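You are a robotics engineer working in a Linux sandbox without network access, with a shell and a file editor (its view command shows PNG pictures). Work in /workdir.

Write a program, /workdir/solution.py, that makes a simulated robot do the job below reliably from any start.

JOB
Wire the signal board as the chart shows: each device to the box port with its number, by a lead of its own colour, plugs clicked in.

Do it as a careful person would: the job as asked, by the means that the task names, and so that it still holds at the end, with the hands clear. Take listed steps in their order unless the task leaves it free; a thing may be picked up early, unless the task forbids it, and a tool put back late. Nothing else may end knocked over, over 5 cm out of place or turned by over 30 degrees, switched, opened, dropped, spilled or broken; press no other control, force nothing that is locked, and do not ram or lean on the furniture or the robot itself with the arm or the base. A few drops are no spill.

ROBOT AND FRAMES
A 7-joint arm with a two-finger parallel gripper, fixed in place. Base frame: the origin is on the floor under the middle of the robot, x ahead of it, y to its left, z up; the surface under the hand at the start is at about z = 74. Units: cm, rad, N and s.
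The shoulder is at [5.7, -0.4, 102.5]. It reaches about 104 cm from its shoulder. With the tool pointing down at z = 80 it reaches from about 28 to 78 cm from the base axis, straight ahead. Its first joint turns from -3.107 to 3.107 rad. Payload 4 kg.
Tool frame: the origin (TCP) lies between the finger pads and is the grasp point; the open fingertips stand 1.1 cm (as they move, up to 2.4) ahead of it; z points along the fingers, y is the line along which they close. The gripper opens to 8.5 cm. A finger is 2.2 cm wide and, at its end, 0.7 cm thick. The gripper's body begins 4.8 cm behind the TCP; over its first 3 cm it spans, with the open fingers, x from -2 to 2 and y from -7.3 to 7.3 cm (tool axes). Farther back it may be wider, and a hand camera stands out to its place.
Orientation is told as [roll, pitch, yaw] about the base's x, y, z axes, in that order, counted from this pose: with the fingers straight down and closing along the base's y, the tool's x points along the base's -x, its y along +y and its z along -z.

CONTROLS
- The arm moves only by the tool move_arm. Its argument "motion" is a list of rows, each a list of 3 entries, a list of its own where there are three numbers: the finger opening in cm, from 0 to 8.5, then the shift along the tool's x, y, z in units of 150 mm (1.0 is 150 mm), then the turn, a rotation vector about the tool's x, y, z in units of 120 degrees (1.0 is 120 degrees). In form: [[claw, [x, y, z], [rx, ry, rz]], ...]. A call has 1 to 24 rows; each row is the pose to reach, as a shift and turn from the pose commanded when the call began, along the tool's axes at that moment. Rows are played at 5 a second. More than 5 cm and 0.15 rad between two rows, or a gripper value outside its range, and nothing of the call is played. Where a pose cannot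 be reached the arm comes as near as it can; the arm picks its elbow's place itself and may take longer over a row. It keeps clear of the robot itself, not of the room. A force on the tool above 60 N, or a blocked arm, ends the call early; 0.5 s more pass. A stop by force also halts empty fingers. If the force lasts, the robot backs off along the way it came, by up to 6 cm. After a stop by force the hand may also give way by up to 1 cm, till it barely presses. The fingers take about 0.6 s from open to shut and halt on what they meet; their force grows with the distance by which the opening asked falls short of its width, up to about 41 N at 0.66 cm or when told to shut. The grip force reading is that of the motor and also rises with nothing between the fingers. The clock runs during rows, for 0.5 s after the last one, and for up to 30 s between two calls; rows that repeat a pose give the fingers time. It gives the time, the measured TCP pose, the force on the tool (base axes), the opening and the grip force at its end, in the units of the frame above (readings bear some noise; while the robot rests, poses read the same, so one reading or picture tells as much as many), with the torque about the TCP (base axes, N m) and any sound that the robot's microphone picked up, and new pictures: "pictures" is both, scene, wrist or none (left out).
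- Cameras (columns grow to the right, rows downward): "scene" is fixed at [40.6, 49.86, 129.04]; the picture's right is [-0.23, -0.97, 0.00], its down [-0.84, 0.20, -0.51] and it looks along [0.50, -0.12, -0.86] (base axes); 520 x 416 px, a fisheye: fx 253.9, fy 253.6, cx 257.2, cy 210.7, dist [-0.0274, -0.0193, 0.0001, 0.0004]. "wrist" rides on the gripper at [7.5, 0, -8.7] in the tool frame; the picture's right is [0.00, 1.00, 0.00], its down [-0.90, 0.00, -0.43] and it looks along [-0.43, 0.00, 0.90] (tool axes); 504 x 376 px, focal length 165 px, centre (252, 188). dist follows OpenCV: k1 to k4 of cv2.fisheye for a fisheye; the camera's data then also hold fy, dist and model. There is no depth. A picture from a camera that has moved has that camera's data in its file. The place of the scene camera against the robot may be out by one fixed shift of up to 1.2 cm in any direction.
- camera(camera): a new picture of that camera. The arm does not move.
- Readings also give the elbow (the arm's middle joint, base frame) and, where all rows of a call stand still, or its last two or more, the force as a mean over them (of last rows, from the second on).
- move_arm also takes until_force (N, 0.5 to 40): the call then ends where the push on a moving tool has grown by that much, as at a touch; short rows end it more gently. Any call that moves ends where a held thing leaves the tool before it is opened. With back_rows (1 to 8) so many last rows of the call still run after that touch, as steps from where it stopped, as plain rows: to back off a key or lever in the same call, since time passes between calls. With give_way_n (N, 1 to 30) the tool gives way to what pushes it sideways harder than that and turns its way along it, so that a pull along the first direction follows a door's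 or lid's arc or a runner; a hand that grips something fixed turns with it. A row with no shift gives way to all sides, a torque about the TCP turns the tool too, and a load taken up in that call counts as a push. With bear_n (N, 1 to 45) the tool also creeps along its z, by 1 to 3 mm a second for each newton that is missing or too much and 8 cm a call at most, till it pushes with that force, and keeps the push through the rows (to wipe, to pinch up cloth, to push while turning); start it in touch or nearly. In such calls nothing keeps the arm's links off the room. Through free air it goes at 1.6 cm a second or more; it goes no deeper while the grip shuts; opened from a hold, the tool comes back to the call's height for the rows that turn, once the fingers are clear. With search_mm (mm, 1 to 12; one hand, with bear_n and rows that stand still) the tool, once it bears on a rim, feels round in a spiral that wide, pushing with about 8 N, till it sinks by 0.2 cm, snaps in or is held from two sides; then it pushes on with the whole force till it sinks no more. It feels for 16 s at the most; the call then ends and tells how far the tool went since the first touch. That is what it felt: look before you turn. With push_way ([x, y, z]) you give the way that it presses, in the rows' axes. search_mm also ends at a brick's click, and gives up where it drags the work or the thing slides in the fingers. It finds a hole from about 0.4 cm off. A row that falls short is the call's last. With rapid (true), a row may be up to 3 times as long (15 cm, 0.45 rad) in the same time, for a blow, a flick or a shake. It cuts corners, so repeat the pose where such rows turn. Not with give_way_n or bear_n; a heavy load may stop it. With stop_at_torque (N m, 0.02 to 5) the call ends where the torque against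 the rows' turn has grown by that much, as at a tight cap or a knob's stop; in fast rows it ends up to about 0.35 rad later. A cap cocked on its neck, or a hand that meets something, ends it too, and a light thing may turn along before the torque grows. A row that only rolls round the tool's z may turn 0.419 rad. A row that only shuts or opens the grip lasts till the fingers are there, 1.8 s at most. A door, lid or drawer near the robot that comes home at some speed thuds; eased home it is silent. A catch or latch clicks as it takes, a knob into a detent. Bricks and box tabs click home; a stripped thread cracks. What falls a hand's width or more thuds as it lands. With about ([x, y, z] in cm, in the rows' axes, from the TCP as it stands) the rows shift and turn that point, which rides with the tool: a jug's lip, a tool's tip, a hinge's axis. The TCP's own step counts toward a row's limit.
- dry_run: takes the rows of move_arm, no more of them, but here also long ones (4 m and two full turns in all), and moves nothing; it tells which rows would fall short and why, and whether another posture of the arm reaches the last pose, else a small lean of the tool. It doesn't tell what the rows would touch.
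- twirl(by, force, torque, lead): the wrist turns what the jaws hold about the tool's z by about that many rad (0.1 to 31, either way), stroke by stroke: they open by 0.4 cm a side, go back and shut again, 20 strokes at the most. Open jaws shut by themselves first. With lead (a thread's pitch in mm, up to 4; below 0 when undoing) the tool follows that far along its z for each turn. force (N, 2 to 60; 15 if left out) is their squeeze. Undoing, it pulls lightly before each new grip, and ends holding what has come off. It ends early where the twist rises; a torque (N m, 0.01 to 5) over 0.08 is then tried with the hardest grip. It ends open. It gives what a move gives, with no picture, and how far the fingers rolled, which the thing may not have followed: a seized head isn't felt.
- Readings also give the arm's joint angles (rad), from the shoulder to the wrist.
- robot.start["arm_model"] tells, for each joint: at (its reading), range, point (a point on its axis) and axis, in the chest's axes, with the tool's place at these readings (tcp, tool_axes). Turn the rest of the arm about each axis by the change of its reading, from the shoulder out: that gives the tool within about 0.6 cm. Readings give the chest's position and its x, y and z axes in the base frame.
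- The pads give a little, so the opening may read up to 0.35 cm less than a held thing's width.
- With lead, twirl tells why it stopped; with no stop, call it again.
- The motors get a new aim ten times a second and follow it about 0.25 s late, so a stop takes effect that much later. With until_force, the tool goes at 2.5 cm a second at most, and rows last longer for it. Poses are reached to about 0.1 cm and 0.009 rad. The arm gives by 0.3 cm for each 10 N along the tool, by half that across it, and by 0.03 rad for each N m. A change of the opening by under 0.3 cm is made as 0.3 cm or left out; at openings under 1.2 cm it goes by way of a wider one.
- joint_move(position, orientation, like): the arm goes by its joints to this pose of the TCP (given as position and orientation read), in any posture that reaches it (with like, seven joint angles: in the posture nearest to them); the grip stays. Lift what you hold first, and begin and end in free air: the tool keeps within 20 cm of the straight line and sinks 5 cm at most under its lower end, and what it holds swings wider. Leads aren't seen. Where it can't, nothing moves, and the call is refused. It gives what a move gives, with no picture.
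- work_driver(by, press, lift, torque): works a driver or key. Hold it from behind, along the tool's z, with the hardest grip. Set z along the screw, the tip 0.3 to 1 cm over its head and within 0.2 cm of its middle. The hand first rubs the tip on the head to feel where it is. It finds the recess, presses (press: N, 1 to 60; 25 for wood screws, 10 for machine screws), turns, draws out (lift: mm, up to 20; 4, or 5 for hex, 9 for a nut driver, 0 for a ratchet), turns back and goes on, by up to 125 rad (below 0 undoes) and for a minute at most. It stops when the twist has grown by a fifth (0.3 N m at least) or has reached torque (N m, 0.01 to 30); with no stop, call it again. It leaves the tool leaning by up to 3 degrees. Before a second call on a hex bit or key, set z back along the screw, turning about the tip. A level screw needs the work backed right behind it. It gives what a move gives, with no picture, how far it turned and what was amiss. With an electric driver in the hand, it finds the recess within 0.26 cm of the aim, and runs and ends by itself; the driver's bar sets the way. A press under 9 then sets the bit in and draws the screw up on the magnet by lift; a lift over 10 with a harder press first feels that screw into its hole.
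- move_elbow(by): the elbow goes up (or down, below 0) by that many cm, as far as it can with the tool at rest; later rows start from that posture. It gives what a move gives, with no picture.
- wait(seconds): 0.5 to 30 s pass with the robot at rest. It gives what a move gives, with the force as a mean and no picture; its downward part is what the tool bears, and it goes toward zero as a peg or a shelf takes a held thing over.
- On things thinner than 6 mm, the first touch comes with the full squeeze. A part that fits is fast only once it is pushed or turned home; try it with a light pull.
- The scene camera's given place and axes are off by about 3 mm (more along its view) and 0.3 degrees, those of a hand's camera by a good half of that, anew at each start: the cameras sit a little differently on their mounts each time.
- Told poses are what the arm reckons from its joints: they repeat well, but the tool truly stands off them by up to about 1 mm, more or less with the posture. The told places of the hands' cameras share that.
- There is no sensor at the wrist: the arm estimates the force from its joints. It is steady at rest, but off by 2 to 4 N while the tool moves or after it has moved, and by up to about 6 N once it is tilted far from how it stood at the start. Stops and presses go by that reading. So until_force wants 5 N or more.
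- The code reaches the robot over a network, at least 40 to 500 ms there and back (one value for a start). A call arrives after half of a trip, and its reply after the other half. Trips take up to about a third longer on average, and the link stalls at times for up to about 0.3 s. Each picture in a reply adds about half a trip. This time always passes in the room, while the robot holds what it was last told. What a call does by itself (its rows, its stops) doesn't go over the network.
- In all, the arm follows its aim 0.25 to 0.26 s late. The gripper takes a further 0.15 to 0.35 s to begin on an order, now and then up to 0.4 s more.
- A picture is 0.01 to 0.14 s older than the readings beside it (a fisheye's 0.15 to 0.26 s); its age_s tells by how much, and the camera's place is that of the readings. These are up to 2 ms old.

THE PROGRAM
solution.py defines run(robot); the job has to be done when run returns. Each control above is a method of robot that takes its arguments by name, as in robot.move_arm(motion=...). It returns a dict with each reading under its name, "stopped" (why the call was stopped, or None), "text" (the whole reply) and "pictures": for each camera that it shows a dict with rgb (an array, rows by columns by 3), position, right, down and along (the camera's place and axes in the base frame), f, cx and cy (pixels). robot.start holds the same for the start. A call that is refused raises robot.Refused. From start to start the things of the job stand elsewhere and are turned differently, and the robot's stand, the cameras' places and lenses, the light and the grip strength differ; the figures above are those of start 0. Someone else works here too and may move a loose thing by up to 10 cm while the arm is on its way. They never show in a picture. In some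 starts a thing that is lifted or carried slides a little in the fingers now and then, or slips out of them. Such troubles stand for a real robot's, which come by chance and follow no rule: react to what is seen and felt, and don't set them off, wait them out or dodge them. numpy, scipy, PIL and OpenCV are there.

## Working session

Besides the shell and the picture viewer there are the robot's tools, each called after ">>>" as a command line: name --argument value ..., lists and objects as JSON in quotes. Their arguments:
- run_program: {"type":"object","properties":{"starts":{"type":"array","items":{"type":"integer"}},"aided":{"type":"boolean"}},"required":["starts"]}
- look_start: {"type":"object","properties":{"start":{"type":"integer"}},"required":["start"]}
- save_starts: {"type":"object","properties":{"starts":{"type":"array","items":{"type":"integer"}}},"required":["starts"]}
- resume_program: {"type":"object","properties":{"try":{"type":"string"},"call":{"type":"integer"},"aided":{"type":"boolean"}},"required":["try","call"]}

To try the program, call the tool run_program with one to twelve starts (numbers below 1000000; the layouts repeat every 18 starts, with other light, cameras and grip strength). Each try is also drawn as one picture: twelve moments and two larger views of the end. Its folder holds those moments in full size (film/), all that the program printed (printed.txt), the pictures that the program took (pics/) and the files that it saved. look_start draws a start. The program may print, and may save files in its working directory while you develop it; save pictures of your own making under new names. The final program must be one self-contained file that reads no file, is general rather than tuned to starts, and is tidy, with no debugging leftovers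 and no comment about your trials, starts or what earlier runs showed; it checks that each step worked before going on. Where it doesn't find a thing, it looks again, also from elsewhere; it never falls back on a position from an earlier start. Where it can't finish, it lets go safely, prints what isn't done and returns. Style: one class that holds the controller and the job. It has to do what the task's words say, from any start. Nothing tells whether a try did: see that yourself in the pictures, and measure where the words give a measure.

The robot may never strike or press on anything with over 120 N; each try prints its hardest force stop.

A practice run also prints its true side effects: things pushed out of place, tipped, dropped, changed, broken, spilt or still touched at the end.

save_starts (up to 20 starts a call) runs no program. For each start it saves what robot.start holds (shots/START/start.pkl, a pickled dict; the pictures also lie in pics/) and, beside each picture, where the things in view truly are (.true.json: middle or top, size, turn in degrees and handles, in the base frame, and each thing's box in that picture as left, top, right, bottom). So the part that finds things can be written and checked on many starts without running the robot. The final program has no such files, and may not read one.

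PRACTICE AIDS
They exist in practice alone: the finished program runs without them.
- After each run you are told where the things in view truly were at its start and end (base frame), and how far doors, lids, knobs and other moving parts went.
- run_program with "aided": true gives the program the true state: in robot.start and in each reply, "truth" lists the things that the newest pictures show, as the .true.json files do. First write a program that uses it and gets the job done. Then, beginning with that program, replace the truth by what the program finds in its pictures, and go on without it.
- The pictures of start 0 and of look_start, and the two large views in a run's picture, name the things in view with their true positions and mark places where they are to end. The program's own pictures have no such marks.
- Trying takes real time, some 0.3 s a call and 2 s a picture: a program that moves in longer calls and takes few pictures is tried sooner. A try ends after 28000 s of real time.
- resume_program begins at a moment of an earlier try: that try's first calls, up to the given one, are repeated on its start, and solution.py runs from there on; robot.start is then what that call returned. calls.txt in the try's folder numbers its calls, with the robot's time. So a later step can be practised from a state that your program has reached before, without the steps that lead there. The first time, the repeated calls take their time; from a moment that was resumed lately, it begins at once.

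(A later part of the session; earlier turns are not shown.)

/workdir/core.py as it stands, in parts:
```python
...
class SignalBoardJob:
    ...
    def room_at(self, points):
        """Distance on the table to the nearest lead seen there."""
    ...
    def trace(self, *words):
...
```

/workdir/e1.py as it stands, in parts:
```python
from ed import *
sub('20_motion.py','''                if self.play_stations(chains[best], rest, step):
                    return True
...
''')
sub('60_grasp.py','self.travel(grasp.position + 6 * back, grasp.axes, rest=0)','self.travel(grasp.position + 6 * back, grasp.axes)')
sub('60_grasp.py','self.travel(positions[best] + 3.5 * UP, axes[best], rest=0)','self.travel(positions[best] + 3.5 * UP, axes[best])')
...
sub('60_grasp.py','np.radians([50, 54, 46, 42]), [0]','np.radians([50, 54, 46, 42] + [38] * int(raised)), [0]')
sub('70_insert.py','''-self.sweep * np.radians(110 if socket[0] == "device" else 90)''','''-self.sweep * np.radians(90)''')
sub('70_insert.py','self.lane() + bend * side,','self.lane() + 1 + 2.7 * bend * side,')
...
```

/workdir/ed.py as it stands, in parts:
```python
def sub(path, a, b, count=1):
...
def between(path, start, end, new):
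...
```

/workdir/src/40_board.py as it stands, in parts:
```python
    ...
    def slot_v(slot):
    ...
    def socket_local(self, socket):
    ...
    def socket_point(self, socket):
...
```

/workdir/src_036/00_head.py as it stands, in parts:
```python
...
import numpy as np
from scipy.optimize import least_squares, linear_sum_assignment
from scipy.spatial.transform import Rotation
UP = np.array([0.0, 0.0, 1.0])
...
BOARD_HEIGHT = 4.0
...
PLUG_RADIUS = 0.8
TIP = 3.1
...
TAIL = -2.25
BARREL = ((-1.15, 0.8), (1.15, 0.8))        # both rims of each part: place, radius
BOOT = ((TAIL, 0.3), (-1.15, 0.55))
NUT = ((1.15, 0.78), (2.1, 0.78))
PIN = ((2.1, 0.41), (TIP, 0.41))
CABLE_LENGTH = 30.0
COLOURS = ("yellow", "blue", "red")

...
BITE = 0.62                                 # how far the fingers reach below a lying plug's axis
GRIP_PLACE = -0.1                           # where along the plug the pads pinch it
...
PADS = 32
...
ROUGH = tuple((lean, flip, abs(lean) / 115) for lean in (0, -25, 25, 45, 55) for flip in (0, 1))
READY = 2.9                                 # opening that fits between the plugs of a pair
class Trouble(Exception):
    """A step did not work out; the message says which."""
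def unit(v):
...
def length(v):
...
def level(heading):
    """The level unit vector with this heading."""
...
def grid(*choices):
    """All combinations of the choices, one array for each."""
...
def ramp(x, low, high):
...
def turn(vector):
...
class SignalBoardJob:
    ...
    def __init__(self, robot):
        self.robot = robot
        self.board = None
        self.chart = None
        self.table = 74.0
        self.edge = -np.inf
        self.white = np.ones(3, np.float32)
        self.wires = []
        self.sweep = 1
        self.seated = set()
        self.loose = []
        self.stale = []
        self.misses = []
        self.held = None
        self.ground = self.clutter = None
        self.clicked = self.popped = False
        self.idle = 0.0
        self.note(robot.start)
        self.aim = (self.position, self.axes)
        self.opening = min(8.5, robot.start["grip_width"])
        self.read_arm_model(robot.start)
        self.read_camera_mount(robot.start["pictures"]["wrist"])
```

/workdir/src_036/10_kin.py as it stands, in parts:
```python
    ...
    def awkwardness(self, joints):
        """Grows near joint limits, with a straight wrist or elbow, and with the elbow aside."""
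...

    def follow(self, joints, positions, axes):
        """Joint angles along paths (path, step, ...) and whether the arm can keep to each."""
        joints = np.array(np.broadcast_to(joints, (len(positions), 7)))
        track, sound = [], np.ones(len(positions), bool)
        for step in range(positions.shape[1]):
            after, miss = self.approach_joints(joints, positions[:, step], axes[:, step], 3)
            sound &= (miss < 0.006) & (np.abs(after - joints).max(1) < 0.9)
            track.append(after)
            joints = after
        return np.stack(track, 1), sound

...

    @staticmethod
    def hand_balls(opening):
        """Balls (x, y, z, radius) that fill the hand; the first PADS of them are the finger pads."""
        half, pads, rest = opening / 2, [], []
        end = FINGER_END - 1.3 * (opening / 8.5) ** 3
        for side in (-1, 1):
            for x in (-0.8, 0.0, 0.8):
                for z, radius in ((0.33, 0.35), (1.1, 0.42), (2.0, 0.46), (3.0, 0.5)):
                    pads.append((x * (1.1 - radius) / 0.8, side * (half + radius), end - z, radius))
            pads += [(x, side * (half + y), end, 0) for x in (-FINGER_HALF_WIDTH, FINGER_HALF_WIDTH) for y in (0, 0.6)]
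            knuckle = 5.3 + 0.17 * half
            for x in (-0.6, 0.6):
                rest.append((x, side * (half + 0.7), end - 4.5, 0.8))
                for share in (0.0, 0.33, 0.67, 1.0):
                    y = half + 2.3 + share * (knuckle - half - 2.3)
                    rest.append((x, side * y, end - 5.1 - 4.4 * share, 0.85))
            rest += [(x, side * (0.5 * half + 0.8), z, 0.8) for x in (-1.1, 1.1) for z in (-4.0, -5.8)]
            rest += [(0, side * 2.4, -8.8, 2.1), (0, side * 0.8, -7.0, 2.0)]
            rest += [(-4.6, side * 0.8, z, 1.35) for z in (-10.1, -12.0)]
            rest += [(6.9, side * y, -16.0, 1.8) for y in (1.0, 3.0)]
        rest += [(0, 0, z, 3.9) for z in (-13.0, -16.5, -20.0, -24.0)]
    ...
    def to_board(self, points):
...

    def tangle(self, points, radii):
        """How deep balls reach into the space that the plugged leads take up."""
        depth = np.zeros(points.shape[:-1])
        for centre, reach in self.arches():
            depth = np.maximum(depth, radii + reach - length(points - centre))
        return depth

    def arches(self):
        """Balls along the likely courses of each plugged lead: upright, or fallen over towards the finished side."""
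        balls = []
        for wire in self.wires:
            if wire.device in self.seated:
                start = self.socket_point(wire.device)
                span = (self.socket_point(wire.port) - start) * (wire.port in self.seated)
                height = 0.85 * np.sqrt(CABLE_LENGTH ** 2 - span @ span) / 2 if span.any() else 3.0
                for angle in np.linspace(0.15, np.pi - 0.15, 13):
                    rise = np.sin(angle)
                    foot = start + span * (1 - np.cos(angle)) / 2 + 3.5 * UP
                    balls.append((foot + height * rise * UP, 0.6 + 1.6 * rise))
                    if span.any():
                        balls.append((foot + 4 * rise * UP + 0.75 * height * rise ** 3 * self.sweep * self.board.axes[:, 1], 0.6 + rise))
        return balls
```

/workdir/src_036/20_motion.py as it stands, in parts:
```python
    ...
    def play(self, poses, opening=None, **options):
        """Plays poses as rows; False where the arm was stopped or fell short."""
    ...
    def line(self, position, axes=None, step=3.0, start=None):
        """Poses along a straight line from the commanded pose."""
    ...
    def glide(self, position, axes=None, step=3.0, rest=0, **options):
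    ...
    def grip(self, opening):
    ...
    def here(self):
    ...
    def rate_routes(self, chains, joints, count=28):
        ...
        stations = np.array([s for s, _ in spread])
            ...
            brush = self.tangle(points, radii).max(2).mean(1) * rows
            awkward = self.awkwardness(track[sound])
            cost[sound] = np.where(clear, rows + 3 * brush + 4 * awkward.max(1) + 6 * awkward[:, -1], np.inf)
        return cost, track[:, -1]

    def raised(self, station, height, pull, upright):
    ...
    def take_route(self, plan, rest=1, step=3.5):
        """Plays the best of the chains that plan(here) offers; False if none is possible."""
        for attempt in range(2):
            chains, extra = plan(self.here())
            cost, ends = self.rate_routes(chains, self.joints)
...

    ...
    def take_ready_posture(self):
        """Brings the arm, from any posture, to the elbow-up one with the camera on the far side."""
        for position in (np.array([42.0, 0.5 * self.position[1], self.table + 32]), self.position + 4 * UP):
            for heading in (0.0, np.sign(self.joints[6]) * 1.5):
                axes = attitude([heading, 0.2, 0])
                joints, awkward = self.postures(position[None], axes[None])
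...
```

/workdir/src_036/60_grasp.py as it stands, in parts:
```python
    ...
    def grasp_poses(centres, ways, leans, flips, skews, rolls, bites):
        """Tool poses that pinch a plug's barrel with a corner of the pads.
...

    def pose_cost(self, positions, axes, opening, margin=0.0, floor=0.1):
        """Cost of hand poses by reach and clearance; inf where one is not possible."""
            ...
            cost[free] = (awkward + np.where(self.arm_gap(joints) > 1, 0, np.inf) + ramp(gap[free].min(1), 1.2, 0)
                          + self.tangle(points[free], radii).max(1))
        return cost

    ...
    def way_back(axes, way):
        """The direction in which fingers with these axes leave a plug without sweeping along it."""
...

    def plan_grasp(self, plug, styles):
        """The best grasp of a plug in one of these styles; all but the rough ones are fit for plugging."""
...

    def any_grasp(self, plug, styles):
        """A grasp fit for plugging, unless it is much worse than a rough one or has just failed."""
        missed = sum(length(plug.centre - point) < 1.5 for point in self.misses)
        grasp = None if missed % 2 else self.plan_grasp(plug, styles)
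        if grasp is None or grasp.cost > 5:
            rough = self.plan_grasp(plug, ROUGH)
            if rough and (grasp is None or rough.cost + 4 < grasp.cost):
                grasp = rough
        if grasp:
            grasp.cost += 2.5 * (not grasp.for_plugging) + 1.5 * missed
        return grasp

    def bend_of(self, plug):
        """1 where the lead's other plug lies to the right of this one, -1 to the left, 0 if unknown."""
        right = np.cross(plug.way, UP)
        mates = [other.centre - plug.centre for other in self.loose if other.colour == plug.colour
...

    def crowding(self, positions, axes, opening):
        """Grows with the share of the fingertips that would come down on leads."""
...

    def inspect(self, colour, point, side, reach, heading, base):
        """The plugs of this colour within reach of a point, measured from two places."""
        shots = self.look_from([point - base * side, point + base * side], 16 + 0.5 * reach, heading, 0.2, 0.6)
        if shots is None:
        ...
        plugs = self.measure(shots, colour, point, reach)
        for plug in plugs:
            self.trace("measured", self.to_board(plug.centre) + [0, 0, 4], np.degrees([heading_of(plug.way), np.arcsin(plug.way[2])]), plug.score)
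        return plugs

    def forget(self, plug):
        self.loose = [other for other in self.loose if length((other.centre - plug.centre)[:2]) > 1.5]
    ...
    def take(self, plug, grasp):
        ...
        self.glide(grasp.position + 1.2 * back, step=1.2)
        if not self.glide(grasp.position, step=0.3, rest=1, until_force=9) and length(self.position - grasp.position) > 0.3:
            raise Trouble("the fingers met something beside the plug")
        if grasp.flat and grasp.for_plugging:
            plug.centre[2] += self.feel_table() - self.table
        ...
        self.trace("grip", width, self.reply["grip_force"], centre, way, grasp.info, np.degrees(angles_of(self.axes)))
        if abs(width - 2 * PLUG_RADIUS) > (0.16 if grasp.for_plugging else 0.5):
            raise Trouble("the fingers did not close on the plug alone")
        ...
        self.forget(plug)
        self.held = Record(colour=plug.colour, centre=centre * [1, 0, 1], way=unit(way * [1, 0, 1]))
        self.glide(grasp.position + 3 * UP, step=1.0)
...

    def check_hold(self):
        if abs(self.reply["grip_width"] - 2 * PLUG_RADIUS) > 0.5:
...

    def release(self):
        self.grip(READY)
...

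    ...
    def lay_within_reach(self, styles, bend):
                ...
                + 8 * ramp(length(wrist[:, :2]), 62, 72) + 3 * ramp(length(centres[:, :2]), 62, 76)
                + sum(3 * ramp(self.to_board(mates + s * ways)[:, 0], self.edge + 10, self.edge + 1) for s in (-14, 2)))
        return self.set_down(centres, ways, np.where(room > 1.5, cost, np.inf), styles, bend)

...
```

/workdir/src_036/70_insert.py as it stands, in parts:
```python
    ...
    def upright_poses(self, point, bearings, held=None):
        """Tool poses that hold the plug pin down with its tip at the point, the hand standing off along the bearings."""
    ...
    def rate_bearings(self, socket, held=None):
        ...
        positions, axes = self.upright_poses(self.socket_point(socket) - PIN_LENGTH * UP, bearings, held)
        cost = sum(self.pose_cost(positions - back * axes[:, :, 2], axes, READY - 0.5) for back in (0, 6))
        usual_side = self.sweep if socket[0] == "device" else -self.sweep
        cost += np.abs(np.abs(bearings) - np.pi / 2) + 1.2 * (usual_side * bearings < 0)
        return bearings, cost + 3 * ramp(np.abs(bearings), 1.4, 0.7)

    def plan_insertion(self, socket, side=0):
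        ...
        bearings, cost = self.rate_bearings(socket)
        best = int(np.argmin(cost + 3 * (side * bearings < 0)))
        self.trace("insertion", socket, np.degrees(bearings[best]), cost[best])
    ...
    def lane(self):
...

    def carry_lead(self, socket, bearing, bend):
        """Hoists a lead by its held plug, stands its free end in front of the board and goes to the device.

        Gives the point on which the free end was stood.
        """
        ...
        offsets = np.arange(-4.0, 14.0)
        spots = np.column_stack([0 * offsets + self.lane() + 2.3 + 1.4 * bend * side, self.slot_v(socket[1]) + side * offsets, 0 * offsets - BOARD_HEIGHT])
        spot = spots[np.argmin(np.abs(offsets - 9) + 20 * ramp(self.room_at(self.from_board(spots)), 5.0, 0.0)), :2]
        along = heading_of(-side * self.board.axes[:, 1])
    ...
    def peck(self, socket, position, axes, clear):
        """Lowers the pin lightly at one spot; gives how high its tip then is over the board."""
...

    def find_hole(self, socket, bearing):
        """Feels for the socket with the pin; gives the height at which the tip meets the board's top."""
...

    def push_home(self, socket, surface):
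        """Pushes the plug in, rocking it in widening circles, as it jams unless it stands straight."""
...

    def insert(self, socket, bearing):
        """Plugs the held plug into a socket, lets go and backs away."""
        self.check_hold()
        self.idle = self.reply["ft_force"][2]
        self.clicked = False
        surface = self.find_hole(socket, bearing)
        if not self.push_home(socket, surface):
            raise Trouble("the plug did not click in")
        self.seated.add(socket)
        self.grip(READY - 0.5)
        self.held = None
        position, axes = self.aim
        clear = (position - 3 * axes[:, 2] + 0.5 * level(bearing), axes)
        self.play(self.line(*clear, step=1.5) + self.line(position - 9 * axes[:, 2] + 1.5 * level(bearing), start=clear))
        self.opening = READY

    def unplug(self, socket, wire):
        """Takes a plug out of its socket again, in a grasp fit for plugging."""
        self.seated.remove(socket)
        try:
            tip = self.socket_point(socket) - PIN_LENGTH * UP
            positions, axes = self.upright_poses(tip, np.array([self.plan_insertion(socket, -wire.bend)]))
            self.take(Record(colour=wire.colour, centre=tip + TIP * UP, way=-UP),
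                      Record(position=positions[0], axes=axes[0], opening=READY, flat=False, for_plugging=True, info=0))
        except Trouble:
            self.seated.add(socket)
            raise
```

```bash
cd /workdir && python3 - <<'EOF'
from ed import *
# ---------------- head
sub('00_head.py','from scipy.optimize import','from scipy.ndimage import map_coordinates\nfrom scipy.optimize import')
sub('00_head.py','''CABLE_LENGTH = 30.0
''','''CABLE = ((-4.0, 0.27), (TAIL, 0.27))
''')
sub('00_head.py','''        self.ground = self.clutter = None
''','''        self.ground = self.clutter = None
        self.thicket = Record(sockets=set(), depth=None)
''')
# ---------------- clearance
between('10_kin.py','    def tangle(self, points, radii):',None,'''    def tangle(self, points, radii):
        """How deep balls reach into the space that the plugged leads take up."""
        if not self.seated:
            return np.zeros(points.shape[:-1])
        corner = np.array([-12.0, -38.0, -5.0])
        if self.thicket.sockets != self.seated:
            cells = corner + np.moveaxis(np.indices((39, 77, 31)), 0, -1)
            depth = np.full(cells.shape[:-1], -9.0)
            for centre, reach in self.arches():
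                depth = np.maximum(depth, reach - length(cells - centre))
            self.thicket = Record(sockets=set(self.seated), depth=depth)
        cells = np.moveaxis(self.to_board(points) - corner, -1, 0)
        return np.maximum(radii + map_coordinates(self.thicket.depth, cells, order=1, cval=-9.0), 0)

    def arches(self):
        """Balls, in the board's frame, along the courses that plugged leads take: upright or fallen towards the finished side."""
        for wire in self.wires:
            ends = [self.socket_local(socket) for socket in (wire.device, wire.port) if socket in self.seated]
            for end in ends:
                yield end + 5.5 * UP, 1.5
            if len(ends) == 2:
                span = ends[1] - ends[0]
                aside = unit(self.sweep * unit(np.cross(UP, span)) + [0.35, 0, 0])
                for lean, angle in zip(*grid([0.1, 0.8, 1.5], np.linspace(0.15, np.pi - 0.15, 11))):
                    rise = np.sin(angle)
                    foot = ends[0] + span * (1 - np.cos(angle)) / 2 + (3.5 + 2.5 * np.sqrt(rise)) * UP
                    yield foot + 9.5 * rise ** 2 * (np.cos(lean) * UP + np.sin(lean) * aside), 0.6 + 1.8 * rise ** 2

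''')
sub('10_kin.py','''    def follow(self, joints''','''    @staticmethod
    def is_flipped(joints):
        """Whether the wrist is turned over and bent the other way."""
        return (joints[..., 5] < 0) & (np.abs(joints[..., 4]) > np.pi / 2)

    def follow(self, joints''')
# ---------------- motion
sub('20_motion.py','''            awkward = self.awkwardness(track[sound])
            cost[sound] = np.where(clear, rows + 3 * brush + 4 * awkward.max(1) + 6 * awkward[:, -1], np.inf)
''','''            awkward = self.awkwardness(track[sound])
            flips = 60 * self.is_flipped(track[sound, -1]) + 12 * ramp(np.abs(track[sound, :, 5]).min(1), 0.3, 0.1)
            cost[sound] = np.where(clear, rows + 8 * brush + 4 * awkward.max(1) + 6 * awkward[:, -1] + flips, np.inf)
''')
sub('20_motion.py','''        for attempt in range(2):
            chains, extra''','''        if self.held is None and self.is_flipped(self.joints):
            self.take_ready_posture()
        for attempt in range(2):
            chains, extra''')
sub('20_motion.py','''with the camera on the far side."""
''','''with the camera on the far side."""
        if self.position[2] < self.table + 28:
            self.glide(self.raised(self.here(), 30, 12 * ramp(length(self.position[:2]), 55, 80), 0)[:3])
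''')
# ---------------- grasping
sub('60_grasp.py','def pose_cost(self, positions, axes, opening, margin=0.0, floor=0.1):','def pose_cost(self, positions, axes, opening, margin=0.0, floor=0.1, shyness=2.5):')
sub('60_grasp.py','+ self.tangle(points[free], radii).max(1))','+ shyness * self.tangle(points[free], radii).max(1))')
between('60_grasp.py','    def plan_grasp(self, plug, styles):','    def any_grasp','''    def plan_grasp(self, plug, styles, by_pin=False):
        """The best grasp of a plug in one of these styles; all but the rough ones are fit for plugging."""
        raised = plug.centre[2] > self.table + PLUG_RADIUS + 0.2
        for_plugging = styles is not ROUGH
        places, openings = [0, 1.3], (READY, READY - 0.6)
        if for_plugging:
            places = [GRIP_PLACE, GRIP_PLACE + 0.4]
            skews, rolls, bites = ([0, -10, 10], range(-180, 180, 15), [BITE, 0.9]) if raised else ([0, -8, 8], [0], [BITE])
        elif by_pin:
            places, openings, skews, rolls, bites = [2.8, 3.05, 3.35], (1.3,), [0], [0], [BITE]
        elif raised:
            skews, rolls, bites = [0], range(-180, 180, 20), [0.4, 0.9]
        else:
            skews, rolls, bites = [0, -12, 12, -24, 24, -34, 34], [0, -9, 9], [BITE, 0.35]
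        style, places, skews, rolls, bites = grid(range(len(styles)), places, np.radians(skews), np.radians(rolls), bites)
        leans, flips, wish = np.array(styles)[style].T
        wish = (wish + (places - places[0]) / np.ptp(places) + (8 if for_plugging else 4) * np.abs(skews)
                + 2.5 * np.abs(rolls) * length(plug.way[:2]) + 2 * (bites.max() - bites) + 2 * by_pin)
        positions, axes = self.grasp_poses(plug.centre + np.outer(places, plug.way), plug.way, np.radians(leans),
                                           flips, skews, rolls, bites)
        cost = np.array([wish + openings[0] - opening + self.pose_cost(positions, axes, opening)
                         + self.crowding(plug, positions, axes, opening + 2.0 * np.abs(skews), by_pin) for opening in openings])
        starts = positions + 5 * self.way_back(axes, plug.way)
        hopeful = cost.min(0) < min(cost.min() + 5, 20)
        cost[:, ~hopeful] = np.inf
        if hopeful.any():
            cost[:, hopeful] += self.pose_cost(starts[hopeful], axes[hopeful], READY, shyness=1.0)
        narrow, best = np.unravel_index(np.argmin(cost), cost.shape)
        if not np.isfinite(cost[narrow, best]):
            return None
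        return Record(position=positions[best], axes=axes[best], cost=cost[narrow, best], for_plugging=for_plugging,
                      flat=not raised, opening=openings[narrow] + 2.0 * abs(skews[best]),
                      width=2 * (PIN[0][1] if by_pin else PLUG_RADIUS),
                      info=np.array([leans[best], *np.degrees([skews[best], rolls[best]]), bites[best], places[best], openings[narrow], cost[narrow, best]]))

''')
between('60_grasp.py','    def any_grasp','    def bend_of','''    def any_grasp(self, plug, styles):
        """A grasp fit for plugging, unless a rough one, by the barrel or the pin, is much better or has yet to be tried."""
        missed = sum(length(plug.centre - point) < 1.5 for point in self.misses)
        best = None
        for turn_, (kind, by_pin, extra) in enumerate(((styles, False, 0.0), (ROUGH, False, 4.0), (ROUGH, True, 4.0))):
            extra += 10 * (missed > 0 and turn_ != missed % 3)
            grasp = self.plan_grasp(plug, kind, by_pin) if best is None or best.cost > extra + 1 else None
            if grasp and (best is None or grasp.cost + extra < best.cost):
                best = grasp
                best.cost += extra
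        if best:
            best.cost += 1.5 * missed
        return best

''')
between('60_grasp.py','    def crowding(','    def inspect(','''    @staticmethod
    def plug_gap(points, plug):
        """About how far points are from a plug and the start of its cable."""
        along = (points - plug.centre) @ plug.way
        aside = length(points - plug.centre - along[..., None] * plug.way)
        return np.min([np.maximum(aside - max(near[1], far[1]), np.maximum(near[0] - along, along - far[0]))
                       for near, far in (CABLE, BOOT, BARREL, NUT, PIN)], 0)

    def crowding(self, plug, positions, axes, openings, by_pin):
        """Grows where the fingertips would come down on leads, or on plugs next to this one."""
        balls = self.hand_balls(0.0)[:PADS]
        spread = balls[:, :3] + np.sign(balls[:, 1:2]) * openings[:, None, None] * [0, 0.5, 0]
        points, radii = positions[:, None] + spread @ np.swapaxes(axes, -1, -2), balls[:, 3]
        low = ramp(points[..., 2] - radii - self.table, 1.5, 0.3) * (radii > 0)
        cost = 8 * (low * (self.room_at(points) < 0.15)).sum(1) / np.maximum(low.sum(1), 4)
        for other in [p for p in self.loose if 1.3 < length((p.centre - plug.centre)[:2]) < 8] + [plug] * by_pin:
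            cost += 14 * ramp((self.plug_gap(points, other) - radii).min(1), 0.12, -0.35)
        return cost

''')
sub('60_grasp.py','''    def inspect(self, colour, point, side, reach, heading, base):''','''    def inspect(self, colour, point, side, reach, heading, base, lean=0.2):''')
sub('60_grasp.py','16 + 0.5 * reach, heading, 0.2, 0.6)','16 + 0.5 * reach, heading, lean, 0.6)')
sub('60_grasp.py','''        for plug in plugs:
            self.trace("measured"''','''        for plug in plugs:
            self.forget(plug)
        self.loose += plugs
        for plug in plugs:
            self.trace("measured"''')
sub('60_grasp.py','''        if not self.glide(grasp.position, step=0.3, rest=1, until_force=9) and length(self.position - grasp.position) > 0.3:
''','''        self.glide(grasp.position, step=0.3, rest=1, until_force=9)
        if length(self.position - grasp.position) > 0.3:
''')
sub('60_grasp.py','if abs(width - 2 * PLUG_RADIUS) > (0.16 if grasp.for_plugging else 0.5):','if abs(width - grasp.width) > (0.16 if grasp.for_plugging else 0.3 * grasp.width):')
sub('60_grasp.py','way=unit(way * [1, 0, 1]))','way=unit(way * [1, 0, 1]), width=grasp.width)')
between('60_grasp.py','    def check_hold','    def release','''    def still_holds(self):
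        return abs(self.reply["grip_width"] - self.held.width) < 0.35 * self.held.width

    def check_hold(self):
        if not self.still_holds():
            raise Trouble("the plug slipped out of the fingers")

''')
sub('60_grasp.py','''+ sum(3 * ramp(self.to_board(mates + s * ways)[:, 0], self.edge + 10, self.edge + 1) for s in (-14, 2)))''',
'''+ sum(4 * ramp(self.to_board(spots)[:, 0], self.edge + 11, self.edge - 3) ** 2 * 3
                      for spots in (centres, mates - 14 * ways, mates + 2 * ways)))''')
# ---------------- plugging
sub('70_insert.py','READY - 0.5) for back in (0, 6))','READY - 0.5, shyness=0.7) for back in (0, 6))')
sub('70_insert.py','''        usual_side = self.sweep if socket[0] == "device" else -self.sweep
        cost += np.abs(np.abs(bearings) - np.pi / 2) + 1.2 * (usual_side * bearings < 0)
''','''        finished_side = self.sweep * bearings > 0
        cost += np.abs(np.abs(bearings) - np.pi / 2) + (4.0 * ~finished_side if socket[0] == "device" else 1.2 * finished_side)
''')
sub('70_insert.py','np.argmin(cost + 3 * (side * bearings < 0))','np.argmin(cost + 7 * (side * bearings < 0))')
sub('70_insert.py','def carry_lead(self, socket, bearing, bend):','def carry_lead(self, socket, bearing, bend, inwards):')
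sub('70_insert.py','''        Gives the point on which the free end was stood.''','''        The free end is stood this much nearer to the board than usual; gives that point.''')
sub('70_insert.py','''        spots = np.column_stack([0 * offsets + self.lane() + 2.3 + 1.4 * bend * side, self.slot_v(socket[1]) + side * offsets, 0 * offsets - BOARD_HEIGHT])
''','''        u = self.lane() + 2.4 + 0.9 * bend * side + inwards
        spots = np.column_stack([0 * offsets + u, self.slot_v(socket[1]) + side * offsets, 0 * offsets - BOARD_HEIGHT])
''')
between('70_insert.py','    def find_hole(','    def push_home','''    def feel_top(self, socket, position, axes):
        """The height at which the pin's tip meets the top beside the socket, where no cable lies."""
        surface = self.peck(socket, position - 1.4 * self.board.axes[:, 0], axes, 0.7)
        if surface > 0.25:
            surface = min(surface, self.peck(socket, position + 1.15 * self.board.axes[:, 0], axes, surface + 0.4))
        return surface

    def find_hole(self, socket, position, axes, surface, count):
        """Feels for the socket with the pin at so many spots round a pose; gives the pose that fits, or None."""
        across = axes[:, 1]
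        out = np.cross(across, UP)
        spots = np.column_stack(grid(np.arange(-4, 5), np.arange(-2, 3))).astype(float)
        spots[:, 0] += spots[:, 1] % 2 / 2
        spots *= [0.25, 0.21]
        tried = []
        for a, b in spots[np.argsort(np.hypot(spots[:, 0], 1.7 * spots[:, 1]), kind="stable")][:count]:
            shift = a * out + b * across
            height = self.peck(socket, position + shift, axes, surface + 0.3)
            tried.append(float(round(height - surface, 2)))
            if height < surface - 0.18:
                self.trace("PECKS", socket, round(surface, 2), tried, np.array([a, b]))
                return position + shift
        self.trace("pecks", surface, tried)
        return None

    def straighten(self, socket, offset, surface):
        """Turns the hand about the pin in the socket, as a plug that was found this far off sits askew in the fingers."""
        position, axes = self.aim
        pivot = self.socket_point(socket) + (surface - 0.3) * UP
        tilt = turn(np.cross(UP, -0.5 * offset) / TIP)
        self.aim = (pivot + tilt @ (self.position - pivot), tilt @ axes)

    def sweep_aside(self, position, axes, entry):
        """Lifts the plug and slides it low across the socket from the entry's side, to push cables out of its way."""
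        start = position + self.board.axes @ entry
        if not np.isfinite(self.pose_cost(start[None], axes[None], READY - 0.5)[0]):
            return False
        lifted = np.append(self.position[:2], position[2] + 4)
        self.play(self.line(lifted, axes, 1.0) + self.line(start + 4 * UP, axes, 1.0, (lifted, axes)))
        self.glide(start + 0.25 * UP, step=0.4, until_force=7)
        self.glide(position + 0.45 * (position - start) + 0.25 * UP, step=0.4, until_force=8)
        return True

''')
between('70_insert.py','    def insert(self, socket, bearing):','    def unplug','''    def insert(self, socket, bearing):
        """Plugs the held plug into a socket, lets go and backs away."""
        self.check_hold()
        self.idle = self.reply["ft_force"][2]
        self.clicked = False
        positions, axes = self.upright_poses(self.socket_point(socket), np.array([bearing]))
        position, axes = positions[0], axes[0]
        surface = self.feel_top(socket, position, axes)
        hole = None
        for entry in (None, (2.6, 0, 0), (0, -2.6 * self.sweep, 0), (-2.6, 0, 0)):
            around = position if hole is None else hole
            if entry is None or self.sweep_aside(around + min(surface, 0.2) * UP, axes, entry):
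                surface = surface if entry is None else self.feel_top(socket, around, axes) if surface > 0.25 else surface
                found = self.find_hole(socket, around, axes, surface, 21 if entry is None else 9)
                if found is not None:
                    hole = found
                    self.straighten(socket, hole - position, surface)
                    if self.push_home(socket, surface):
                        break
            self.check_hold()
        else:
            raise Trouble("the plug did not click in")
        self.seated.add(socket)
        self.grip(READY - 0.5)
        self.held = None
        self.back_away(bearing)
        self.opening = READY

    def back_away(self, bearing):
        """Draws the open fingers off a seated plug, and on till they are out of reach of its lead."""
        position, axes = self.aim
        ends = position + np.outer([3, 9, 10], -axes[:, 2]) + np.outer([0.5, 1.5, 6.0], level(bearing))
        if not np.isfinite(self.pose_cost(ends[-1:], axes[None], READY, margin=1.0)[0]):
            ends = ends[:-1]
        poses = self.line(ends[0], axes, 1.5)
        for end in ends[1:]:
            poses += self.line(end, axes, start=poses[-1])
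        self.play(poses)

''')
sub('70_insert.py','flat=False, for_plugging=True, info=0))','flat=False, for_plugging=True,\n                             width=2 * PLUG_RADIUS, info=0))')
EOF
grep -n "CABLE_LENGTH" src/*.py
```

```text
(no output)
```

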